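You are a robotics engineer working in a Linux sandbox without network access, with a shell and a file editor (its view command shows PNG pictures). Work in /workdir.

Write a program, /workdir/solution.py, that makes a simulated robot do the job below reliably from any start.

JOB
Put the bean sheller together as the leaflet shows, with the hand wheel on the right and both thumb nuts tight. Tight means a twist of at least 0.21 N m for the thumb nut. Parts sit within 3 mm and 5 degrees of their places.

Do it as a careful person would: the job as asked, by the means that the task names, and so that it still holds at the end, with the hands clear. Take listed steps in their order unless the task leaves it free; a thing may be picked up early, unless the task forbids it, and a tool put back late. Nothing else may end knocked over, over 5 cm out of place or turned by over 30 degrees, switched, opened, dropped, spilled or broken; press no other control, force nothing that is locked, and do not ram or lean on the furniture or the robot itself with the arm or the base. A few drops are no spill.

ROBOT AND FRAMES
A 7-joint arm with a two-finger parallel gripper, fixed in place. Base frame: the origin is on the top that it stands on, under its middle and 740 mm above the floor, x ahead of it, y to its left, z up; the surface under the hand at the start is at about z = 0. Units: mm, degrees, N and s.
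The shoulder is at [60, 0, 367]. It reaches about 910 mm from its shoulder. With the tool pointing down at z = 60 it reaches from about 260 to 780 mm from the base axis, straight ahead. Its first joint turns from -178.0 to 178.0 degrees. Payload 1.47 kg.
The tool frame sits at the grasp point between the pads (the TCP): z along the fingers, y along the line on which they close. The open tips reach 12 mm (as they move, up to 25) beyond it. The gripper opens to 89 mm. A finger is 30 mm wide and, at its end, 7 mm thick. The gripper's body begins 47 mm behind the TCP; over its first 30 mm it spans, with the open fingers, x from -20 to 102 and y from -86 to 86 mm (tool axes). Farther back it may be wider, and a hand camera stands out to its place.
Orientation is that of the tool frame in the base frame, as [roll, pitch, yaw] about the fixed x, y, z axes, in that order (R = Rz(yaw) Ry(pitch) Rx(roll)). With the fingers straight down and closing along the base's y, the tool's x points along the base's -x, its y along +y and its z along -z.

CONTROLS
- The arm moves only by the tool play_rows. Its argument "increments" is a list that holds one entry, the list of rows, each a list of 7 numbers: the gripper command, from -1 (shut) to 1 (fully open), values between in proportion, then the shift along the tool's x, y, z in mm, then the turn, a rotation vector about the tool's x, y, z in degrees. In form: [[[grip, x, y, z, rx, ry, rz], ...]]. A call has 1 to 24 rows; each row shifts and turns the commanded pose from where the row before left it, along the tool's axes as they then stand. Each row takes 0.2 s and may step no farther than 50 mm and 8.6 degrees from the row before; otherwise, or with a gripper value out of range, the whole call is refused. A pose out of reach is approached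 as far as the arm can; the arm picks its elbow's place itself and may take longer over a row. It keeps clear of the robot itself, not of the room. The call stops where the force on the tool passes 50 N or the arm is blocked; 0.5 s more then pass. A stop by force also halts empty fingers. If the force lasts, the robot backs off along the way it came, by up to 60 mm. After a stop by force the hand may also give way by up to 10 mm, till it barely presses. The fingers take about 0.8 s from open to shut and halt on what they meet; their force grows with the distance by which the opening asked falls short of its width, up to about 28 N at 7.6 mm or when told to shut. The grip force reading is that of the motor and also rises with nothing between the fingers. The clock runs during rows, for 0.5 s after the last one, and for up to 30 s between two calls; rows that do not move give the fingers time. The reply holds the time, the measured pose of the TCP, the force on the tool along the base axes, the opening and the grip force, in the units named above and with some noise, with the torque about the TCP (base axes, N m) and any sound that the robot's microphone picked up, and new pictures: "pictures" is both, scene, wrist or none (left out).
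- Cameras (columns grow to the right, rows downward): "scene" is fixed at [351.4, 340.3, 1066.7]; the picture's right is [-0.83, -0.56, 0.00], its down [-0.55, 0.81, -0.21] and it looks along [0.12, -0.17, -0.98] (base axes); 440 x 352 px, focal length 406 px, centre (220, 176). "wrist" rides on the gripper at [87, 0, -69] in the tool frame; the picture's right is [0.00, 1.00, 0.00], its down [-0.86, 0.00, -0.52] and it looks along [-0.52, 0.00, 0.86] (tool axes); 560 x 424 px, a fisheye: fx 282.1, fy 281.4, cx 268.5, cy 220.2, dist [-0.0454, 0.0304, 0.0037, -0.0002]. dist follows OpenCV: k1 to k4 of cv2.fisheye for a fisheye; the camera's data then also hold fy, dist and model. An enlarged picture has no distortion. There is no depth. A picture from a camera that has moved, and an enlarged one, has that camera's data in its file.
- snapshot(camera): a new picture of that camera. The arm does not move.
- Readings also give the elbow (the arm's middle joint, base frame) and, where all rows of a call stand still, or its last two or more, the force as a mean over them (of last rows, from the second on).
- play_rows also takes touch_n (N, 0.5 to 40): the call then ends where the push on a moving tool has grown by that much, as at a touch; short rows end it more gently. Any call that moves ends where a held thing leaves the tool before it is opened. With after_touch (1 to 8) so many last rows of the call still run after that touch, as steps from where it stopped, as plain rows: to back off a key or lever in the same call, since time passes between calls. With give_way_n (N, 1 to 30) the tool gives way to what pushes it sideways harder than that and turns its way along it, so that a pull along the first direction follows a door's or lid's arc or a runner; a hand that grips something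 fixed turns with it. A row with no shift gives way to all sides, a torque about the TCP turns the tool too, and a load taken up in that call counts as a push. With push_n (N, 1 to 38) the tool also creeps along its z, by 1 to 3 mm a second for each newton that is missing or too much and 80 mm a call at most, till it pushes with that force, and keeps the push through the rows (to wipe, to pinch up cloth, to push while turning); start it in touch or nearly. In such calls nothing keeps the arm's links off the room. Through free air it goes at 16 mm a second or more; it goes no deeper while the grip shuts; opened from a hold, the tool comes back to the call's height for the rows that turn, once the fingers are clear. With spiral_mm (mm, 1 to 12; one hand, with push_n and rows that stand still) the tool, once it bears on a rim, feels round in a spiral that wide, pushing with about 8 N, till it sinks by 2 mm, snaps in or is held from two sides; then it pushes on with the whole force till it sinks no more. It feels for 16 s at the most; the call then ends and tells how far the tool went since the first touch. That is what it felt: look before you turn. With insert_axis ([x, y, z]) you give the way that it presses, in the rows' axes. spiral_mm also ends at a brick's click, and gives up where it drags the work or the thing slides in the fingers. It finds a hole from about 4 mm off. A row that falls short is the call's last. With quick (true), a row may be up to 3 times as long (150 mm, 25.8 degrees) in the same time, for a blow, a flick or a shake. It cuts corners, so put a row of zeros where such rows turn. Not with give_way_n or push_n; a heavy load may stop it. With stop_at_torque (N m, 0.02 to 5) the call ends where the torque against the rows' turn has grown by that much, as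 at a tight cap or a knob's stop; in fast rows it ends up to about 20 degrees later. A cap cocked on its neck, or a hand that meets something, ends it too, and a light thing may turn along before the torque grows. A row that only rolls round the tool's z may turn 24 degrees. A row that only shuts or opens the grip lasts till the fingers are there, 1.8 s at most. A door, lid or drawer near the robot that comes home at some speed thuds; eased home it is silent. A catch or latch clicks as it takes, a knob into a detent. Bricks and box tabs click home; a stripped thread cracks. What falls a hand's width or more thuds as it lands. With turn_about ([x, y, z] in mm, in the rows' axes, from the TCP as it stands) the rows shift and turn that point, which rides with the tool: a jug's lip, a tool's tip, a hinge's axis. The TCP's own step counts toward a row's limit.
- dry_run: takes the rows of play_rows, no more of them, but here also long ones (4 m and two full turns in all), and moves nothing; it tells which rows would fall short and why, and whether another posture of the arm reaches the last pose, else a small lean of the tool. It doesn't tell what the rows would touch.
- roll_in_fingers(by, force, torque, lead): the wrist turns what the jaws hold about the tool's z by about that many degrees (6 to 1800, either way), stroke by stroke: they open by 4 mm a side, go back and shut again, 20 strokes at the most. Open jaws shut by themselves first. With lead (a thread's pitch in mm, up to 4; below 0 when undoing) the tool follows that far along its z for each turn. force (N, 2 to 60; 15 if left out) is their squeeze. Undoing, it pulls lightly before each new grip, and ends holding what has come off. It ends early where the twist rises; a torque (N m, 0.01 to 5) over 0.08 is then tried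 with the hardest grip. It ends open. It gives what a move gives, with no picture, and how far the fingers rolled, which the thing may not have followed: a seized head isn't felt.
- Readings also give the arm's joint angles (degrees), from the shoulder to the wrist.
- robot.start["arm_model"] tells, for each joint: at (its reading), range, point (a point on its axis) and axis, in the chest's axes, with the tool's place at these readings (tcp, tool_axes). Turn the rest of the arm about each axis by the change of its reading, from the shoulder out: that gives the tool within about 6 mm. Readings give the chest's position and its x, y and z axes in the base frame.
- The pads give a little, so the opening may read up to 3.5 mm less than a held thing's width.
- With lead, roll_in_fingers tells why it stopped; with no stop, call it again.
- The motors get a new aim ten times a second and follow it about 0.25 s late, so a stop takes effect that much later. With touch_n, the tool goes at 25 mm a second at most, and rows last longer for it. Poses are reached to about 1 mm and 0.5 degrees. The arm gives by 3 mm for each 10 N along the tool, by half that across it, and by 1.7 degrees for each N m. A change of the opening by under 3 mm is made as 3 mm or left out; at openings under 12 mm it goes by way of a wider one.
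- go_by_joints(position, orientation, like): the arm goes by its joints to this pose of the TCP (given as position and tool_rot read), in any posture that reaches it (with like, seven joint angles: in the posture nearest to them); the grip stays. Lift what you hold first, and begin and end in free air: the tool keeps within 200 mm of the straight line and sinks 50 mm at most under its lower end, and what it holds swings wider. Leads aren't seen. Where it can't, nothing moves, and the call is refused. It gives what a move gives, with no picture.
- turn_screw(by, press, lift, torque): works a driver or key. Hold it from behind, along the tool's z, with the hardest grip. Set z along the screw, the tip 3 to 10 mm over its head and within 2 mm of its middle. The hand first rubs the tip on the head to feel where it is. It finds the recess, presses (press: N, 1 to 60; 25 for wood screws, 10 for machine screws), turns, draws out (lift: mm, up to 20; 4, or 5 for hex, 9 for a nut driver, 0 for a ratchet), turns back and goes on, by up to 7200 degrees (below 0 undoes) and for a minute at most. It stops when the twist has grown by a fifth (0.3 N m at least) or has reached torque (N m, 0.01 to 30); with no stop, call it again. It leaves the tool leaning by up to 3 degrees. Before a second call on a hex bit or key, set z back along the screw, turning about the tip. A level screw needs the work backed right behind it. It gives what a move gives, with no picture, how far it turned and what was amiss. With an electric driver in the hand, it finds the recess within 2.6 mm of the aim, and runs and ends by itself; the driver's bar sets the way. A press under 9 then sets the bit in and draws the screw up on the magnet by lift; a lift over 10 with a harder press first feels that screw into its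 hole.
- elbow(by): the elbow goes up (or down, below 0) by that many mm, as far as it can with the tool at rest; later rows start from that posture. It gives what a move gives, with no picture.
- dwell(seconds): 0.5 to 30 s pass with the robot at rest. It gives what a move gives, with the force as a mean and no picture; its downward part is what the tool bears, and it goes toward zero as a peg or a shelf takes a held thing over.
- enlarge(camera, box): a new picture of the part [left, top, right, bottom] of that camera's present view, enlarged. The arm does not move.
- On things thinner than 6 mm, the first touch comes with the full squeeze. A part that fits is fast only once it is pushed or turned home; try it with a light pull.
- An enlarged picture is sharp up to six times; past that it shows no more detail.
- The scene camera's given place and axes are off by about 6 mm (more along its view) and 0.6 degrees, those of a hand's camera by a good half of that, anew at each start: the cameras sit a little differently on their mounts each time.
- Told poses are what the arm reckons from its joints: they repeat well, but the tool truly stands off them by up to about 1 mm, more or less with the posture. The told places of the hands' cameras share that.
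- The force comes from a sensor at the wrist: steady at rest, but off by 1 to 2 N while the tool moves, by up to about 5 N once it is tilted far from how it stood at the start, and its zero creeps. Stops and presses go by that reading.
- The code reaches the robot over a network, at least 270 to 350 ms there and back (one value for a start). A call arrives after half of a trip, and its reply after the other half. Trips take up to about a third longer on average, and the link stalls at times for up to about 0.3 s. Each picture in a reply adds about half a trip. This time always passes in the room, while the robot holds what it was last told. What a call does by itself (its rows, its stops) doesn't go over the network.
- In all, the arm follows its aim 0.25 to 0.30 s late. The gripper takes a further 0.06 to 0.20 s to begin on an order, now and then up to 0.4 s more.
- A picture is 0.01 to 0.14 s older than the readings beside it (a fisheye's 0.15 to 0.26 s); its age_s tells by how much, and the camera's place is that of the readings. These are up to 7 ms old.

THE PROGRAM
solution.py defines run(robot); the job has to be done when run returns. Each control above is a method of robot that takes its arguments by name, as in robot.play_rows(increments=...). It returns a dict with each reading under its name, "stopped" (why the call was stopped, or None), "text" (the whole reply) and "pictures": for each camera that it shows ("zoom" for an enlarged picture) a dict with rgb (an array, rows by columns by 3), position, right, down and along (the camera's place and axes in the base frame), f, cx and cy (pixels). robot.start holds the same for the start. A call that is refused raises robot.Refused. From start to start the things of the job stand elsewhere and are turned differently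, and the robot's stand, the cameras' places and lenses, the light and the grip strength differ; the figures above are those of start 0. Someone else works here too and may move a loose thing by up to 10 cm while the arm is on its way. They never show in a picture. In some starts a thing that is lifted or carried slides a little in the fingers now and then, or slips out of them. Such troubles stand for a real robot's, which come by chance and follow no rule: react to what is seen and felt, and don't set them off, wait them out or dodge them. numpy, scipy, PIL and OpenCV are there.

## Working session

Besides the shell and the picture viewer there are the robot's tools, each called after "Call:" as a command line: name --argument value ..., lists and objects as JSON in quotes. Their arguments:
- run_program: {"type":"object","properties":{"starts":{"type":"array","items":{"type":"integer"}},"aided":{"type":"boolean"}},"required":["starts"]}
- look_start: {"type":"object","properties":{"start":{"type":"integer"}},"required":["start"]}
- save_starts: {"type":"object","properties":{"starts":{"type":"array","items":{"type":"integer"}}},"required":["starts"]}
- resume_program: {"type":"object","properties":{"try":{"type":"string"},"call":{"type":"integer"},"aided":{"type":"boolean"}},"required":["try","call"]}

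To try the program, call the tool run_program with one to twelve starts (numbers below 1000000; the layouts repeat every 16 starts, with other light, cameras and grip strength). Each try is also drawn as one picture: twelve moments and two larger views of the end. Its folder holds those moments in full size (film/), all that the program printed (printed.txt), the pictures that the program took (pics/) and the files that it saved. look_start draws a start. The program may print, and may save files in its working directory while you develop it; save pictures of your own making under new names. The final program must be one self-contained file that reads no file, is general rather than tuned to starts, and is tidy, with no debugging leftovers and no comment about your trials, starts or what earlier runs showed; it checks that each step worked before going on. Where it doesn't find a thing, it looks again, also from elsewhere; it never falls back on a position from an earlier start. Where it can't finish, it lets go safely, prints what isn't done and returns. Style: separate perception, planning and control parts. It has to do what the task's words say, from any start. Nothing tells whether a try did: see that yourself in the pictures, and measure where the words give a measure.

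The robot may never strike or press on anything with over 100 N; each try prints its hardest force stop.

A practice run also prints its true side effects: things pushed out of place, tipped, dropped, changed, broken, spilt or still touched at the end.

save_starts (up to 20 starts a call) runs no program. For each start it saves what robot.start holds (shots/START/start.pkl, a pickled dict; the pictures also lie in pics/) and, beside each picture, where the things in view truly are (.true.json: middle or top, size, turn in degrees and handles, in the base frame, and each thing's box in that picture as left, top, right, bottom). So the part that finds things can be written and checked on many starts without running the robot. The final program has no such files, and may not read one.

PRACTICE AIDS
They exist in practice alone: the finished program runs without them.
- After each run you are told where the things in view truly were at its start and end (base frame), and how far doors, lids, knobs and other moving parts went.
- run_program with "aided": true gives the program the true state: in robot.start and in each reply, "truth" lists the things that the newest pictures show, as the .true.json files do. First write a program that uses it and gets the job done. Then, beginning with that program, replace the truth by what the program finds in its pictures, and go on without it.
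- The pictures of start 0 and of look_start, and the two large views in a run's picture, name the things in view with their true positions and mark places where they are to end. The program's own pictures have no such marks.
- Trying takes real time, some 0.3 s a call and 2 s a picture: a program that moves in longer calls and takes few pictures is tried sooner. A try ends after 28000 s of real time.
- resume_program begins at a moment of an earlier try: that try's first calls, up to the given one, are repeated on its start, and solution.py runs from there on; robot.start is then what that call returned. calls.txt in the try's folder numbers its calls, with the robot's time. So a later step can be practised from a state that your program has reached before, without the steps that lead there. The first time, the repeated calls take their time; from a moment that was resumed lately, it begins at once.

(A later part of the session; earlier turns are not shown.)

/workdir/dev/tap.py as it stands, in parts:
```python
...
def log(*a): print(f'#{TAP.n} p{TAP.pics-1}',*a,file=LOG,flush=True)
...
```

```bash
cd /workdir; grep -vE "recognise|  measure |  align|  inspect|push_down" runs/028_start145/log.txt | cut -c1-210 | awk '/SEAT right upper/{f=1} f' | head -70
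```

```text
#498 p72 SEAT right upper bearing 764.4
#511 p73   pick [155.  93.  13.] tilt 60 cost 10.4 w 19.1 18.9 [ -56.   36.   32.  114.    1.   92. -158.]
#517 p74   measure_load [-0.4  0.6 -1.6 -1.4 -1.5 -0.9] [0.78]
#522 p74   set_down [ 60. 400.   0.]
#522 p74  TROUBLE in pick the arm has no free way
#522 p74  TROUBLE in bring the arm has no free way
#588 p91   survey 928.1 lacking [] leaflets ['1 -0 1 0 0', '4 -913 0 -0 0'] frame 0 0 0 -0 0 clutter 113 197 walls [(180, -636), (-90, -784)]
#599 p92   pick [ 59. 401.  14.] tilt 0 cost 0.3 w 19.1 18.9 [ 88.   1.   3. 142.  -0.  37. 135.]
#600 p92    SWING [ 85.   1.   6. 142.  -0.  37. 135.] [ 59.  -4.   3. 148.  -0.  36.  74.] [ 69.  -4.  -7. 148.  -1.  36.  75.] 0.9 2.3
#603 p93   measure_load [-0.8  0.4 -0.4  0.  -0.3  0.1] [0.84]
#622 p95   slide_in False aside 0.0 [ 0.  -0.3 20.7  0.4  0.   0.1] -3.8:0/-24.3 -4.7:0/-60.7 -4.7:3/-18.2 -4.9:8/-6.2 -5.5:10/-5.5 -6.1:11/-3.1 -7.3:13/-3.1 -7.5:14/0.2 -8.7:15/-5.3
#639 p96   slide_in False aside -0.6 [ 0.1 -0.8 24.3  0.1 -0.1  0.2] -3.6:0/21.4 -4.9:1/98.5 -5.2:4/23.1 -5.2:9/12.5 -5.2:11/6.3 -5.2:16/8.7
#671 p97   slide_in True aside 0.0 [-0.  -0.7  4.1  0.2 -0.   0. ] -3.4:-0/-104.5 -4.6:-0/-27.4 -5.8:1/-37.8 -6.2:4/-3.3 -6.3:9/-4.8 -6.5:10/-1.6 -7.2:12/-0.1 -8.0:13/2.5 -8.7:15/-2.1 -10.2:15/-3.1 -11.7:14/-5.
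#697 p99    STOP play_rows stopped in row 5: the held thing left the tool; the commanded pose is now the measured one [-0.1, -0.8, -0.6] [347.8, 194.7, 125.2] 12.9
#700 p99   press_home
#703 p101 SEAT pressure roller 1095.6
#713 p102   pick [335. -71.  36.] tilt 0 cost 0.1 w 27.1 26.9 [-14. -19.   0. 166.   0.  33.  63.]
#715 p102    SWING [ 13. -11.   2. 158.  -0.  33.  -1.] [ 41.  -3.   2. 150.   0.  33. -67.] [ 33.  -3.  11. 150.   1.  33. -68.] 0.4 2.3
#717 p103   measure_load [-0.1  0.2 -0.9  0.1 -0.   0.1] [0.68]
#723 p106   measure_load [ 3.   0.  -0.7  0.  -0.6 -0. ] [0.62]
#734 p106   lower False [ 0.3  0.6 22.3 -0.  -0.2 -0.1] [-0. -0. -1.] [ 32.   4.  10. 151.  -1.  24. -68.]
#739 p108   measure_load [-3.  -0.   0.7  0.1  0.5  0.1] [0.69]
#748 p108   lower True [-0.1  0.4  1.   0.1 -0.  -0.1] [ 0. -0. -1.] [ 32.   8.  10. 151.  -4.  20. -64.]
#753 p110 SEAT chute 1162.5
#764 p111   pick [213. 583.  36.] tilt 0 cost 0.1 w 60.2 60.0 [75. 32. -0. 92.  0. 57. 63.]
#768 p112   measure_load [-0.7  0.4 -0.3  0.1 -0.8  0.2] [0.51]
#774 p115  TROUBLE in measure_load the chute has moved in the fingers
#774 p115  TROUBLE in align the chute has moved in the fingers
#774 p115  TROUBLE in bring the chute has moved in the fingers
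#837 p131    SWING [ 24.  -1.   8. 111.   0.  70.   0.] [ 32.  -0.  -0. 110.   0.  70. 120.] [ 23.  -0.   9. 110.  -0.  70. 120.] 0.2 3.4
#838 p131    SWING [ 23.  -0.   9. 110.  -0.  70. 120.] [ 32.   1.   0. 115.   0.  64. 120.] [ 23.   1.   9. 115.  -0.  64. 120.] 0.3 1.3
#888 p146    SWING [-68.  13.  -3.  94.   1.  74. -16.] [-98.   0.   0. 105.   0.  75.  90.] [-79.   0. -19. 105.  -0.  75.  90.] 0.5 3.1
#891 p147    SWING [-79.   0. -19. 105.  -0.  75.  90.] [-74.   0.  -0. 105.   0.  75.  90.] [-65.   0.  -9. 105.   0.  75.  90.] 1.2 2.8
#897 p149    SWING [-52.   0.   2. 105.   0.  75.  90.] [-26.   0.  -0. 105.   0.  75.  90.] [-38.   0.  12. 105.  -0.  75.  90.] 0.5 2.3
#900 p150    SWING [-38.   0.  12. 105.  -0.  75.  90.] [ -2.   0.   0. 105.   0.  75.  90.] [-25.   0.  23. 105.   0.  75.  90.] 0.3 2.5
#903 p151    SWING [-25.   0.  23. 105.   0.  75.  90.] [ 22.   0.   0. 105.   0.  75.  90.] [-12.   0.  34. 105.  -0.  75.  90.] 0.7 2.7
#906 p152    SWING [-12.   0.  34. 105.  -0.  75.  90.] [ 17.   0.  17. 105.  -0.  75.  90.] [ -5.   0.  39. 105.  -0.  75.  90.] 0.4 3.1
#907 p152    SWING [ -5.   0.  39. 105.  -0.  75.  90.] [ 46.   0.   0. 105.   0.  75.  90.] [  2.   0.  44. 104.  -0.  75.  90.] 0.3 2.1
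#910 p153    SWING [  2.   0.  44. 105.   0.  75.  90.] [ 36.   0.  22. 105.   0.  75.  90.] [  8.   0.  50. 105.  -0.  75.  90.] 0.4 2.4
#911 p153    SWING [  8.   0.  50. 105.  -0.  75.  90.] [ 70.   0.  -0. 105.   0.  75.  90.] [ 15.   0.  55. 105.   0.  75.  90.] 0.8 2.3
#914 p154    SWING [ 15.   0.  55. 105.   0.  75.  90.] [ 54.   0.  28. 105.   0.  75.  90.] [ 21.   0.  61. 105.   0.  75.  90.] 0.4 2.5
#915 p154    SWING [ 21.   0.  61. 105.   0.  75.  90.] [ 94.   0.  -0. 105.   0.  75.  90.] [ 28.   0.  66. 105.  -0.  75.  90.] 0.9 2.4
#941 p160    SWING [44. 26. -0. 76.  0. 79. -0.] [ 13.   9.  -0. 105.   0.  66. 120.] [ 14.   8.  -0. 104.   0.  66. 120.] 15.6 3.4
#942 p160  TROUBLE in find the arm did not get where it was sent
#942 p160  TROUBLE in survey the arm did not get where it was sent
#942 p160  TROUBLE in take_stock the arm did not get where it was sent
#1054 p191    SWING [-69.  13.  -2.  93.   0.  74. -15.] [-98.   0.   0. 105.   0.  75.  90.] [-81.   0. -17. 105.   0.  75.  90.] 0.5 3.1
#1063 p194    SWING [-54.   0.   4. 105.  -0.  75.  90.] [-26.   0.  -0. 105.   0.  75.  90.] [-40.   0.  14. 104.   0.  75.  90.] 1.6 2.9
#1066 p195    SWING [-40.   0.  14. 104.   0.  75.  90.] [ -2.   0.   0. 105.   0.  75.  90.] [-27.   0.  25. 105.  -0.  75.  90.] 1.4 2.4
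#1069 p196    SWING [-27.  -0.  25. 105.  -0.  75.  90.] [ 22.   0.   0. 105.   0.  75.  90.] [-13.   0.  35. 105.   0.  75.  90.] 0.5 3.5
#1072 p197    SWING [-13.   0.  35. 105.   0.  75.  90.] [ 16.   0.  18. 105.   0.  75.  90.] [ -7.   0.  41. 105.   0.  75.  90.] 0.6 2.3
#1073 p197    SWING [ -7.   0.  41. 105.   0.  75.  90.] [ 46.   0.   0. 105.   0.  75.  90.] [  0.   0.  46. 105.   0.  75.  90.] 0.6 2.1
#1076 p198    SWING [ -0.   0.  46. 105.   0.  75.  90.] [ 35.   0.  23. 105.   0.  75.  90.] [  6.   0.  52. 105.  -0.  75.  90.] 0.8 2.4
#1077 p198    SWING [  6.   0.  52. 105.  -0.  75.  90.] [ 70.   0.  -0. 105.   0.  75.  90.] [ 13.   0.  57. 105.  -0.  75.  90.] 0.6 2.3
#1080 p199    SWING [ 13.   0.  57. 105.   0.  75.  90.] [ 54.   0.  28. 105.   0.  75.  90.] [ 20.   0.  62. 105.  -0.  75.  90.] 0.3 2.5
#1081 p199    SWING [ 20.   0.  62. 105.  -0.  75.  90.] [ 94.   0.  -0. 105.   0.  75.  90.] [ 26.   0.  68. 105.  -0.  75.  90.] 0.5 2.5
#1153 p221   survey 1916.7 lacking [] leaflets ['0 -0 2 -0 0'] frame -0 0 -0 -0 0 clutter 259 172 walls [(180, -684), (-90, -788)]
#1154 p222   measure_load [ 0.  -0.  -0.3  0.1 -0.2  0.1] [0.55]
#1157 p223   measure_load [ 0.1 -0.2  0.3  0.1  0.   0.1] [0.56]
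#1162 p223   set_down [ 366. -257.    0.]
#1172 p224   pick [ 367. -257.   37.] tilt 0 cost 0.0 w 60.2 60.0 [-40.  -4.  -0. 141.   0.  43.   5.]
#1176 p225   measure_load [-1.3  0.6  0.2  0.2 -1.   0.1] [0.53]
#1182 p228  TROUBLE in measure_load the chute has moved in the fingers
#1182 p228  TROUBLE in align the chute has moved in the fingers
#1182 p228  TROUBLE in bring the chute has moved in the fingers
#1250 p247    SWING [ 26.  10.  -5. 105.   1.  66. 119.] [ -8.  18.  -3.  94.   1.  69. 120.] [ 14.  11.  -0. 102.  -0.  67. 120.] 228.6 3.4
#1250 p247    STOP go_by_joints the force on the tool passed its limit at 180 N (the readings are from after the stop); the commanded pose is  [-1.6, -0.9, -0.4] [574.1, 125.7, 331.9] 60.0
#1251 p247  TROUBLE in find the arm did not get where it was sent
#1251 p247  TROUBLE in survey the arm did not get where it was sent
#1251 p247  TROUBLE in take_stock the arm did not get where it was sent
```

```bash
cd /workdir && grep -h "SWING\|REFUSED" runs/028*/log.txt | wc -l; grep "SWING\|REFUSED" runs/028*/log.txt | sed 's/runs.028_start//; s/.log.txt//; s/\. / /g; s/  */ /g' | cut -c1-170 | awk 'NR%6==1' | head -40; grep -h END runs/028*/log.txt
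```

```text
197
145:#74 p21 SWING [64 26 2 82 -1 72 1.] [ 36 -1 1 112 -1 69 0.] [ 46 -1 -8 113 -1 68 1.] 1.1 5.1
145:#888 p146 SWING [-68 13 -3 94 1 74 -16.] [-98 0 0 105 0 75 90.] [-79 0 -19 105 -0 75 90.] 0.5 3.1
145:#907 p152 SWING [ -5 0 39 105 -0 75 90.] [ 46 0 0 105 0 75 90.] [ 2 0 44 104 -0 75 90.] 0.3 2.1
145:#1054 p191 SWING [-69 13 -2 93 0 74 -15.] [-98 0 0 105 0 75 90.] [-81 0 -17 105 0 75 90.] 0.5 3.1
145:#1076 p198 SWING [ -0 0 46 105 0 75 90.] [ 35 0 23 105 0 75 90.] [ 6 0 52 105 -0 75 90.] 0.8 2.4
148:#80 p22 SWING [ -8 4 -2 112 0 64 -0.] [-26 3 0 113 0 64 0.] [-16 3 -10 112 1 64 -0.] 1.8 3.7
148:#576 p91 SWING [-13 3 -13 113 1 64 -0.] [28 26 0 82 0 72 0.] [27 26 1 82 -0 72 0.] 2.5 3.4
148:#760 p129 SWING [ -6 0 28 105 -0 75 90.] [ 20 0 14 105 -0 75 90.] [ 0 0 33 105 -0 75 90.] 0.8 2.0
148:#772 p132 SWING [ 33 1 61 104 -1 75 91.] [ 21 -1 31 112 -0 69 45.] [ 13 -1 39 112 -0 70 45.] 1.2 7.7
148:#927 p176 SWING [-31 0 5 105 -0 75 90.] [ -2 0 0 105 0 75 90.] [-18 0 16 105 -0 75 90.] 0.6 2.0
148:#941 p180 SWING [ 21 0 49 105 -0 75 90.] [ 57 0 25 105 -0 75 90.] [ 27 0 55 105 -0 75 90.] 0.7 2.2
148:#1111 p225 SWING [-52 -0 26 105 0 75 90.] [ -2 0 0 105 0 75 90.] [-38 0 36 105 -0 75 90.] 0.4 2.5
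148:#1123 p228 SWING [ -3 -0 61 105 0 75 90.] [ 70 0 -0 105 0 75 90.] [ 4 0 66 105 -0 75 90.] 0.8 2.5
149:#215 p38 SWING [-32 -10 1 156 1 48 -33.] [-82 -2 10 146 5 64 50.] [-74 -1 1 146 5 64 50.] 0.3 2.7
149:#553 p109 SWING [-28 -18 -0 135 -0 63 0.] [-57 4 -0 109 -0 68 60.] [-45 4 -12 108 1 68 59.] 0.6 4.0
150:#673 p119 SWING [ 31 5 0 111 0 65 0.] [ -3 -3 0 119 0 64 0.] [ 13 -3 -15 119 -1 64 1.] 1.8 4.1
151:#878 p137 REFUSED go_by_joints it found no way there; nothing moved
154:#89 p25 SWING [-37 -11 1 128 0 63 -0.] [ -6 3 1 112 0 65 -0.] [-21 3 16 112 -1 65 0.] 2.0 4.2
154:#700 p150 SWING [ 34 0 -12 104 0 75 90.] [ -2 0 0 105 0 75 90.] [ 20 0 -22 105 -0 75 90.] 1.0 3.0
154:#714 p154 SWING [-19 0 -55 105 0 75 90.] [-58 0 -28 105 0 75 90.] [-26 0 -61 105 0 75 90.] 0.3 2.3
158:#221 p42 SWING [ 41 -21 1 137 0 64 -0.] [ 59 3 0 110 0 68 -0.] [ 48 3 11 110 -0 68 0.] 0.5 2.9
158:#665 p106 SWING [ 21 -0 -23 105 0 75 90.] [-26 0 -0 105 0 75 90.] [ 7 0 -33 105 0 75 90.] 0.9 3.2
158:#677 p109 SWING [-25 -0 -61 105 0 75 90.] [-98 0 0 105 0 75 90.] [-32 0 -66 105 1 75 90.] 0.7 2.3
158:#867 p161 SWING [ 40 0 -18 105 0 75 90.] [ -2 0 0 105 0 75 90.] [ 26 0 -28 105 0 75 90.] 0.6 2.4
158:#879 p164 SWING [ -7 0 -55 105 0 75 90.] [-74 0 -0 105 0 75 90.] [-14 -0 -60 105 0 75 90.] 0.7 2.3
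158:#1006 p198 SWING [ -6 -9 -1 157 0 32 109.] [ 40 -2 3 149 -0 33 -48.] [ 29 -2 14 149 1 33 -48.] 1.3 4.2
158:#1110 p226 SWING [ 3 0 -29 105 0 75 90.] [-24 0 -15 105 0 75 90.] [ -4 0 -34 105 0 75 90.] 0.5 2.1
158:#1126 p230 SWING [ 42 -21 2 137 1 64 -1.] [ 59 2 1 110 0 68 -0.] [ 49 2 11 110 0 68 -0.] 1.1 4.5
158:#1272 p271 SWING [ 40 0 -17 105 0 75 90.] [ -2 0 0 105 0 75 90.] [ 26 -0 -28 105 0 75 90.] 0.7 2.3
158:#1284 p274 SWING [ -8 0 -54 105 0 75 90.] [-74 0 -0 105 0 75 90.] [-14 0 -60 105 0 75 90.] 0.6 2.3
158:#1428 p314 SWING [ 53 -8 3 119 0 69 44.] [ 94 0 -0 105 0 75 90.] [ 85 0 9 105 -0 75 90.] 0.6 2.1
158:#1447 p320 SWING [ 16 0 -42 105 0 75 90.] [-17 0 -21 105 0 75 90.] [ 9 0 -47 104 1 75 89.] 1.1 2.2
158:#1464 p324 SWING [ 42 -21 1 137 1 64 -1.] [ 59 3 1 110 0 68 -0.] [ 49 2 11 110 0 68 -0.] 0.7 3.6
#1257 p248 END 2097.2 cpu 207 MB 468
#1232 p258 END 1879.1 cpu 200 MB 506
#591 p120 END 976.6 cpu 97 MB 450
#793 p154 END 1413.0 cpu 141 MB 517
#1149 p168 END 1807.1 cpu 108 MB 441
#647 p114 END 959.3 cpu 78 MB 359
#989 p235 END 1728.0 cpu 252 MB 624
#737 p128 END 1137.2 cpu 97 MB 418
#1565 p351 END 2410.9 cpu 288 MB 547
#728 p135 END 1201.7 cpu 198 MB 474
```

```bash
cd /workdir && cat > lg.sh <<'E'
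#!/bin/bash
# lg.sh RUN START [from-regex] [max lines]
grep -vE "SWING|TROUBLE in (bring|find|survey|take_stock|align)|  measure |push_down|calibrate" runs/$1_start$2/log.txt | awk '!/recognise/ || /TILT|BAD/' | sed 's/stopped in row [0-9]*: //; s/; the commanded pose is now the measured one//; s/\. / /g; s/  */ /g; s/\[ /[/g; s/leaflets .* frame/frame/; s/ walls.*//; s/'"'"'//g' | awk -v p="${3:-.}" '$0~p{f=1} f' | cut -c1-${5:-220} | head -${4:-60}
E
chmod +x lg.sh; echo 149; ./lg.sh 028 149 "SEAT right upper" 16; echo 152; ./lg.sh 028 152 "SEAT chute" 16; echo 155;  ./lg.sh 028 155 "SEAT left lower" 10; ./lg.sh 028 155 "SEAT chute" 8; echo 159; ./lg.sh 028 159 "SEAT drive" 22
```

```text
149
#350 p57 SEAT right upper bearing 527.2
#361 p58 TROUBLE in pick the fingers missed the bearing
#410 p72 survey 627.7 lacking [guard] frame -1 1 -0 -1 0 clutter 32 94
#420 p73 pick [651 326 14.] tilt 0 cost 0.0 w 19.1 18.9 [29 50 0 67 -0 63 46.]
#423 p73 STOP go_by_joints the held thing left the tool [-0.9, -0.1, -1.8] [397.8, 80.9, 210.3] 0.0
#423 p73 SOUND thud
#467 p85 recognise bearing [365 140 22.] 0.68 0.21 0.62 | 0.31 0.20 0.31 | 0.28 0.21 0.32 -> -0 1 -5 38 90 TILT {name: roller bearing, centre: [360.0, 138.0, 10.0], size: [19.0, 34.0, 28.0], yaw: -24.0, tilt: 90, foot_to
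#502 p95 survey 801.5 lacking [thumb nut] frame -1 1 -0 -1 0 clutter 25 172
#548 p108 recognise bearing [364 140 22.] 0.74 0.93 0.63 | 0.36 0.47 0.50 | 0.32 0.50 0.48 -> 0 1 -5 16 90 TILT {name: roller bearing, centre: [360.0, 138.0, 10.0], size: [19.0, 34.0, 28.0], yaw: -24.0, tilt: 90, foot_to
#589 p120 survey 971.1 lacking [thumb nut] frame -1 1 -0 -1 0 clutter 28 172
#591 p120 END 976.6 cpu 97 MB 450
152
#472 p70 SEAT chute 679.3
#482 p71 pick [267 372 37.] tilt 0 cost 0.2 w 60.2 60.2 [57 1 4 135 0 44 100.]
#485 p72 measure_load [0.7 -0.9 -0.4 0.1 -0.7 -0.4] [0.58]
#491 p75 measure_load [-38.3 -0.5 -7.8 0.5 -33.7 0.2] [0.42, 0.47]
#491 p75 align [-38.3 -0.5 -7.8 0.5 -33.7 0.2] [0.3 0.2 -0.1 0 0 0 ] [0.92]
#502 p75 lower False [0.5 -0.4 9.1 0.4 -0.2 0.1] [0 -1 2.] [43 -0 -15 167 104 29 -157.]
#540 p84 STOP go_by_joints the held thing left the tool [0.1, -0.5, -0.3] [496.6, 190.9, 380.6] 9.6
#540 p84 SOUND thud
#593 p99 recognise chute [423 191 36.] 0.61 0.85 0.81 | 0.27 0.46 0.70 | 0.12 0.48 0.54 -> -2 -0 -8 0 79 TILT {name: feed chute, centre: [430.0, 193.0, 18.0], size: [60.0, 44.0, 73.0], yaw: 110.0, tilt: 79, foot_top_z: [
#593 p99 survey 869.8 lacking [] frame -1 -0 0 1 0 clutter 177 246
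#645 p114 recognise chute [424 191 36.] 0.61 0.85 0.81 | 0.27 0.47 0.70 | 0.14 0.47 0.54 -> -2 -0 -8 0 79 TILT {name: feed chute, centre: [430.0, 193.0, 18.0], size: [60.0, 44.0, 73.0], yaw: 110.0, tilt: 79, foot_top_z: 
#645 p114 survey 952.7 lacking [] frame -1 -0 0 1 0 clutter 177 250
#647 p114 END 959.3 cpu 78 MB 359
155
#0 p-1 SEAT left lower bearing 0.0
#86 p24 survey 154.9 lacking [] frame -1 0 -0 -0 0 clutter 60 188
#96 p25 STOP play_rows the held thing left the tool [0.1, 0.2, -0.4] [517.0, -37.5, 179.1] 0.0
#96 p25 SOUND thud
#96 p25 TROUBLE in pick the bearing slipped out of the fingers
#163 p44 survey 287.4 lacking [] frame -1 1 -0 -0 0 clutter 0 0
#173 p45 pick [518 -36 14.] tilt 0 cost 0.1 w 19.1 18.7 [-4 11 -0 130 -0 39 65.]
#176 p46 measure_load [-0.7 0.3 -1 -0.2 0.1 0.1] [0.83]
#181 p48 align [0.1 -0 -0.2 -0.2 0.1 -0.1] [-0.3 0.2 0.3 -0 0 0 ] [0.79, 0.68]
#200 p48 slide_in False aside 0.0 [-0.3 -0.4 53.2 0.3 0.3 -0.3] -3.3:-0/6.0 -4.2:0/4.4 -4.2:4/4.9 -4.2:9/6.4 -4.2:11/4.2 -4.2:17/4.5
#587 p88 SEAT chute 888.7
#597 p89 TROUBLE in pick the fingers missed the chute
#643 p102 recognise chute [387 85 36.] 0.52 0.91 0.88 | 0.25 0.65 0.60 | 0.33 0.62 0.49 -> 0 1 -8 -0 79 TILT {name: feed chute, centre: [385.0, 84.0, 18.0], size: [60.0, 44.0, 73.0], yaw: 121.0, tilt: 79, foot_top_z: [-1
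#643 p102 survey 979.7 lacking [] frame -1 0 -0 -0 0 clutter 0 0
#689 p115 recognise chute [387 86 36.] 0.53 0.91 0.89 | 0.24 0.65 0.60 | 0.33 0.62 0.49 -> -0 0 -8 -0 79 TILT {name: feed chute, centre: [385.0, 84.0, 18.0], size: [60.0, 44.0, 73.0], yaw: 121.0, tilt: 79, foot_top_z: [-
#689 p115 survey 1054.8 lacking [] frame -1 0 -0 -0 0 clutter 0 0
#735 p128 recognise chute [387 86 36.] 0.52 0.91 0.89 | 0.25 0.65 0.60 | 0.33 0.62 0.48 -> 0 1 -8 -0 79 TILT {name: feed chute, centre: [385.0, 84.0, 18.0], size: [60.0, 44.0, 73.0], yaw: 121.0, tilt: 79, foot_top_z: [-1
#735 p128 survey 1131.3 lacking [] frame -1 0 -0 -0 0 clutter 0 0
159
#477 p70 SEAT drive roller 720.2
#487 p71 STOP play_rows the held thing left the tool [-0.4, -0.1, 0.3] [296.5, -79.4, 187.8] 0.0
#487 p71 SOUND thud
#487 p71 TROUBLE in pick the drive roller slipped out of the fingers
#523 p81 recognise drive roller [265 -70 36.] 0.69 0.85 0.66 | 0.42 0.56 0.42 | 0.33 0.69 0.34 -> 0 -1 0 0 0 TILT {name: drive roller, centre: [259.0, -80.0, 36.0], size: [160.0, 64.0, 64.0], yaw: -73.0, tilt: 81, foot_t
#554 p90 survey 849.3 lacking [] frame 1 -1 -0 0 0 clutter 182 60
#566 p91 pick [260 -82 36.] tilt 10 cost 2.4 w 27.1 26.9 [-39 -27 6 165 12 50 30.]
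#570 p92 measure_load [-0.6 0.2 -0.7 -0.1 -0.3 -0.2] [0.57]
#576 p95 measure_load [-0.8 0.4 2.7 -0.4 3.2 0.1] [0.56]
#576 p95 align [-0.8 0.4 2.7 -0.4 3.2 0.1] [-0 0.1 0.5 0 0 -0.1] [0.74]
#587 p95 STOP play_rows the held thing left the tool [-0.6, -0.7, 4.7] [337.4, 198.9, 103.1] 0.0
#587 p95 lower False [1.1 -1.3 17 -0.1 -0.4 0.5] [-0 -0 5.] [43 10 -4 149 -21 30 -42.]
#588 p95 STOP play_rows the held thing left the tool [-0.6, -0.1, 0.5] [335.8, 198.6, 144.6] 0.0
#627 p106 recognise drive roller [348 218 36.] 0.41 0.59 0.53 | 0.43 0.38 0.47 | 0.42 0.45 0.41 -> -1 5 13 1 0 TILT {name: drive roller, centre: [339.0, 181.0, 63.0], size: [160.0, 64.0, 64.0], yaw: 99.0, tilt: 63, foot_
#657 p115 survey 1019.3 lacking [] frame 1 -1 -0 0 0 clutter 181 74
#696 p126 recognise drive roller [348 218 36.] 0.40 0.62 0.54 | 0.39 0.45 0.42 | 0.42 0.36 0.48 -> -1 4 13 1 0 TILT {name: drive roller, centre: [339.0, 181.0, 63.0], size: [160.0, 64.0, 64.0], yaw: 99.0, tilt: 63, foot_
#726 p135 survey 1167.6 lacking [] frame 1 -1 -0 0 0 clutter 183 63
#728 p135 END 1201.7 cpu 198 MB 474
```

```bash
cd /workdir && echo 150; ./lg.sh 028 150 "SEAT right lower" 24; echo 151; ./lg.sh 028 151 "SEAT left lower" 38 260| grep -v " align"; ./lg.sh 028 151 "SEAT chute" 8
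```

```text
150
#193 p30 SEAT right lower bearing 309.8
#204 p31 pick [279 26 13.] tilt 10 cost 0.2 w 19.1 18.8 [12 -21 -3 163 -4 48 -7.]
#207 p32 measure_load [0 0 -1.3 -0.3 0.2 -0.4] [0.85]
#212 p34 align [-0 -0.1 0 -0.1 0 0.1] [0.2 -1 0.4 -0 -0 -0.1] [0.84, 0.81]
#225 p34 slide_in False aside 0.0 [-0 1.4 48.8 -0.2 0.3 0.2] -3.4:1/-37.8 -3.8:3/-0.7 -4.7:7/1.8 -5.0:10/-2.7 -5.9:11/4.8 -6.4:12/2.4 -8.2:14/3.2 -8.6:14/5.9
#229 p35 align [0.1 0.3 0.3 0.1 -0 -0.2] [0 0.1 0.2 -0 -0 0.1] [0.85, 0.86]
#268 p35 slide_in True aside 0.6 [0.3 -1.3 -5.2 -0.5 0.1 0.3] -2.5:3/-0.4 -4.9:2/23.6 -5.0:6/1.2 -5.0:9/-0.5 -5.0:16/-1.9 -5.0:17/-0.7 -5.1:22/-2.3 -5.2:25/-2.4 -6.4:26/-1.1 -8.1:24/-1.8 -9.0:26/-2.2 -9.4:27/-2.2 -10.9:2
#273 p37 inspect None 0.42 []
#340 p55 survey 544.7 lacking [bearing] frame -1 -0 -1 1 0 clutter 147 60
#350 p56 pick [359 304 14.] tilt 10 cost 0.8 w 19.1 18.8 [27 6 11 137 14 38 76.]
#354 p57 measure_load [0.1 0.2 -1.1 -0.2 0.2 -0.5] [0.85]
#360 p60 measure_load [-1.8 0.2 -4.8 -0.7 -2 -0.2] [0.85]
#360 p60 align [-1.8 0.2 -4.8 -0.7 -2 -0.2] [-0.1 -0.6 0.4 -0.1 -0 -0.1] [0.69]
#383 p60 STOP play_rows the force on the tool passed its limit at 54 N (the readings are from after the stop); the c [-0.5, -0.2, 2.6] [277.8, -74.7, 123.6] 18.8
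#384 p60 slide_in False aside 0.0 [-2 0.9 44.3 -0.2 -0.2 0 ] -0.7:2/6.1 -4.1:-1/6.6 -4.3:3/19.5 -6.0:1/45.7 -6.3:4/39.0 -8.8:3/69.6 -9.8:2/106.9 -10.3:5/45.5 -11.3:7/39.2
#389 p62 measure_load [-3.4 0.1 -7.5 -0.2 -7.3 0.2] [0.61]
#389 p62 align [-3.4 0.1 -7.5 -0.2 -7.3 0.2] [1.3 0.7 0.5 -0 -0 -0.2] [0.64]
#409 p62 slide_in False aside 0.6 [-0.5 -0.8 49.4 0.3 -0.2 0.2] -3.0:0/16.5 -4.6:-0/-39.4 -6.0:0/32.5 -7.3:3/-1.4 -7.3:9/-3.3 -7.3:12/-3.4 -7.3:16/-2.3 -7.5:19/-3.5 -8.0:22/-5.0
#414 p64 measure_load [3 -0.3 -4 0.4 18.6 -0.2] [0.8]
#414 p64 align [3 -0.3 -4 0.4 18.6 -0.2] [0.3 0.2 0.2 -0 -0 -0.1] [0.71]
#435 p64 slide_in False aside 0.0 [-0.3 0.3 47.6 -0.2 -0.1 -0.2] -1.3:7/0.8 -1.4:10/3.5 -3.6:8/5.9 -4.7:8/5.8 -6.9:8/8.9 -7.6:8/4.0 -9.6:7/10.8 -9.8:14/8.5
#441 p66 measure_load [-3.1 -0.1 -4.1 -0.2 5.1 0.7] [0.58]
#441 p66 align [-3.1 -0.1 -4.1 -0.2 5.1 0.7] [1.5 1.9 1 -0 -0 0.2] [0.44]
#458 p66 slide_in False aside 0.6 [1 -1 54.2 -0.1 -0.3 0.5] -3.0:6/-5.9 -3.0:12/5.8 -3.1:15/2.6 -3.2:18/5.1
151
#0 p-1 SEAT left lower bearing 0.0
#91 p26 survey 161.9 lacking [] frame 1 1 0 -0 0 clutter 150 154
#101 p27 pick [624 275 14.] tilt 0 cost 0.0 w 19.1 19.2 [26 39 -0 86 0 55 59.]
#105 p28 measure_load [0.3 0.4 0.9 0.1 -0.1 -0.3] [0.82]
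#131 p30 slide_in False aside 0.0 [0.5 0.2 50 -0.3 0.2 0.2] -3.7:0/23.7 -4.9:1/-28.6 -4.9:4/-4.0 -5.1:8/1.4 -5.3:10/0.7 -6.0:12/1.9 -6.6:13/-0.7 -7.4:15/5.5
#155 p31 slide_in False aside 0.6 [-0.1 -0.2 51.8 0.2 0.1 0.3] -3.6:0/-5.2 -4.7:0/-47.5 -4.6:3/-6.7 -4.8:9/5.9 -4.9:10/0.3 -5.6:11/1.1 -5.6:15/-4.2
#179 p32 slide_in False aside 0.0 [0.9 -0.9 52.3 0.3 -0.2 0.1] -3.4:0/2.4 -4.5:0/36.3 -5.1:2/3.0 -5.1:6/-11.6 -5.1:10/-2.7 -5.1:13/-7.4 -5.1:17/-4.4
#206 p33 slide_in False aside -0.6 [1.2 -0.6 48.4 -0.1 -0.1 0.3] -3.0:-0/-67.3 -4.1:-0/-66.3 -5.2:4/-1.4 -5.2:6/-8.7 -5.4:7/-3.7 -6.4:11/2.5 -6.5:12/2.5 -7.2:13/3.5 -8.1:15/1.3 -9.0:16/-6.7
#229 p34 slide_in False aside -1.2 [0.7 -0.9 52.5 0.2 0.1 -0.2] -3.7:0/19.3 -4.7:1/-51.3 -4.9:3/11.7 -4.9:8/-0.9 -4.9:11/5.6 -4.9:16/5.4
#265 p35 slide_in False aside -0.6 [-1.1 -0.6 47.4 0.2 -0.2 -0.1] -3.2:1/-33.3 -4.4:1/-22.1 -5.0:4/-0.3 -5.0:9/0.4 -5.0:12/-2.3 -5.1:16/0.7 -5.1:18/-0.1 -5.1:22/2.1 -5.1:24/0.8 -5.2:28/0.3 -5.2:29/-0.3 -5.6:31/-0.7 -7.7:30/2.9 -8.8:30/1.4 -10.0:29/1.6 -10.0:34
#270 p37 measure_load [-0 0.3 -4.9 -0.7 -0.1 0.1] [0.79]
#287 p37 slide_in False aside 0.0 [0.6 0 51.3 -0 0.2 0.3] -3.3:-0/-27.6 -4.7:0/2.4 -4.9:2/-7.8 -4.9:7/12.3 -5.2:10/1.3 -5.2:13/8.3
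#311 p38 slide_in False aside 0.6 [-0.2 -0.1 51.6 -0 -0.2 0.4] -3.2:0/-70.3 -4.6:0/-53.0 -5.0:3/-13.0 -5.0:6/-1.7 -5.0:11/-5.8 -5.1:13/-1.5 -5.8:16/-7.1
#382 p58 survey 566.0 lacking [] frame 0 0 -0 0 0 clutter 27 145
#383 p59 measure_load [3.2 -0.3 10 0.7 9.9 -0.2] [0.58]
#386 p60 measure_load [-2.5 -0.2 1.5 -0.1 -8.9 0.1] [0.81]
#391 p60 set_down [317 306 0.]
#401 p61 pick [318 307 14.] tilt 0 cost 0.0 w 19.1 19.2 [50 2 -0 143 0 36 5.]
#404 p62 measure_load [-1 0.4 0.2 -0 0.2 -0.3] [0.83]
#450 p64 slide_in True aside 0.0 [-0.1 -0.3 -4.3 0.3 -0.2 0.2] -3.3:-0/31.6 -4.1:1/7.3 -5.4:3/-0.9 -5.5:7/0.0 -5.6:11/2.6 -6.3:12/-2.7 -7.2:14/3.7 -7.6:15/-1.2 -8.6:16/0.4 -10.6:16/0.1 -12.3:16/-0.5
#455 p66 inspect [-0.1 0.1 0.3 -0.8 0.3 -0.3] 0.76 [(58.0, 0)]
#455 p66 SEAT right lower bearing 673.5
#466 p67 STOP play_rows the held thing left the tool [-1.0, -0.2, -0.2] [502.5, 392.8, 179.5] 0.0
#466 p67 SOUND thud
#466 p67 TROUBLE in pick the bearing slipped out of the fingers
#525 p84 recognise bearing [521 473 36.] 0.73 0.93 0.61 | 0.29 0.47 0.50 | 0.28 0.47 0.51 -> 1 1 -5 -78 90 TILT {name: roller bearing, centre: [521.0, 491.0, 10.0], size: [19.0, 34.0, 28.0], yaw: 69.0, tilt: 90, foot_top_z: [0.0, 19.0]} BAD
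#536 p87 survey 813.6 lacking [] frame 1 0 0 0 0 clutter 23 147
#546 p88 pick [654 213 14.] tilt 0 cost 0.2 w 19.1 18.9 [20 40 0 84 0 55 124.]
#549 p89 measure_load [0.8 0.5 -0.2 0.3 0.2 -0.2] [0.81]
#810 p122 SEAT chute 1228.0
#820 p123 STOP play_rows the held thing left the tool [-1.4, -1.2, 0.0] [564.8, 316.2, 189.4] 0.0
#820 p123 TROUBLE in pick the chute slipped out of the fingers
#866 p136 recognise chute [451 308 36.] 0.57 0.91 0.85 | 0.25 0.61 0.59 | 0.26 0.41 0.45 -> 1 1 -8 0 79 TILT {name: feed chute, centre: [454.0, 311.0, 18.0], size: [60.0, 44.0, 73.0], yaw: -62.0, tilt: 79, foot_top_z: [-
#866 p136 survey 1319.9 lacking [] frame 1 0 0 0 0 clutter 25 146
#877 p137 pick [454 312 17.] tilt 34 cost 2.9 w 60.2 60.0 [57 1 4 169 44 -27 -12.]
#878 p137 REFUSED go_by_joints it found no way there; nothing moved
#884 p138 measure_load [1.3 0.3 -1 -0.2 -0.9 0 ] [0.66]
```

```bash
cd /workdir; ls; wc -l src/*.py dev/*.py; cat build.py; nproc; free -m
```

```text
build.py
c0.py
c1.py
c2.py
dev
dimfit.py
dimfit2.py
ds.py
k0.py
lg.sh
lib.py
log.txt
lst.py
mock.py
mont.py
o0.py
o1.py
o2.py
o3.py
pics
q.py
replay.py
rp.py
runs
s0.py
s1.py
shots
shots.pkl
solution.py
src
start0
t1.py
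t2.py
t3.py
t4.py
t5.py
v
   176 src/00_head.py
   111 src/10_shapes.py
   170 src/15_parts.py
   214 src/20_vision.py
   111 src/22_fit.py
   256 src/24_chart.py
    85 src/40_kin.py
   330 src/42_plan.py
   195 src/50_arm.py
   155 src/55_scout.py
   287 src/60_job.py
    85 dev/base.py
     7 dev/bear.py
    33 dev/ctl0.py
    35 dev/e1.py
    30 dev/e2.py
    21 dev/e3.py
    23 dev/e4.py
    31 dev/e5.py
    35 dev/e6.py
    13 dev/e7.py
     3 dev/few.py
   119 dev/job0.py
    41 dev/models0.py
     5 dev/surv.py
   105 dev/tap.py
    39 dev/truth.py
  2715 total
import sys,glob
files=sorted(glob.glob('src/*.py'))
extra=sys.argv[1:]
open('solution.py','w').write(''.join(open(f).read() for f in files+extra))
2
               total        used        free      shared  buff/cache   available
Mem:            3984         299        3756          13         105        3684
Swap:              0           0           0
```

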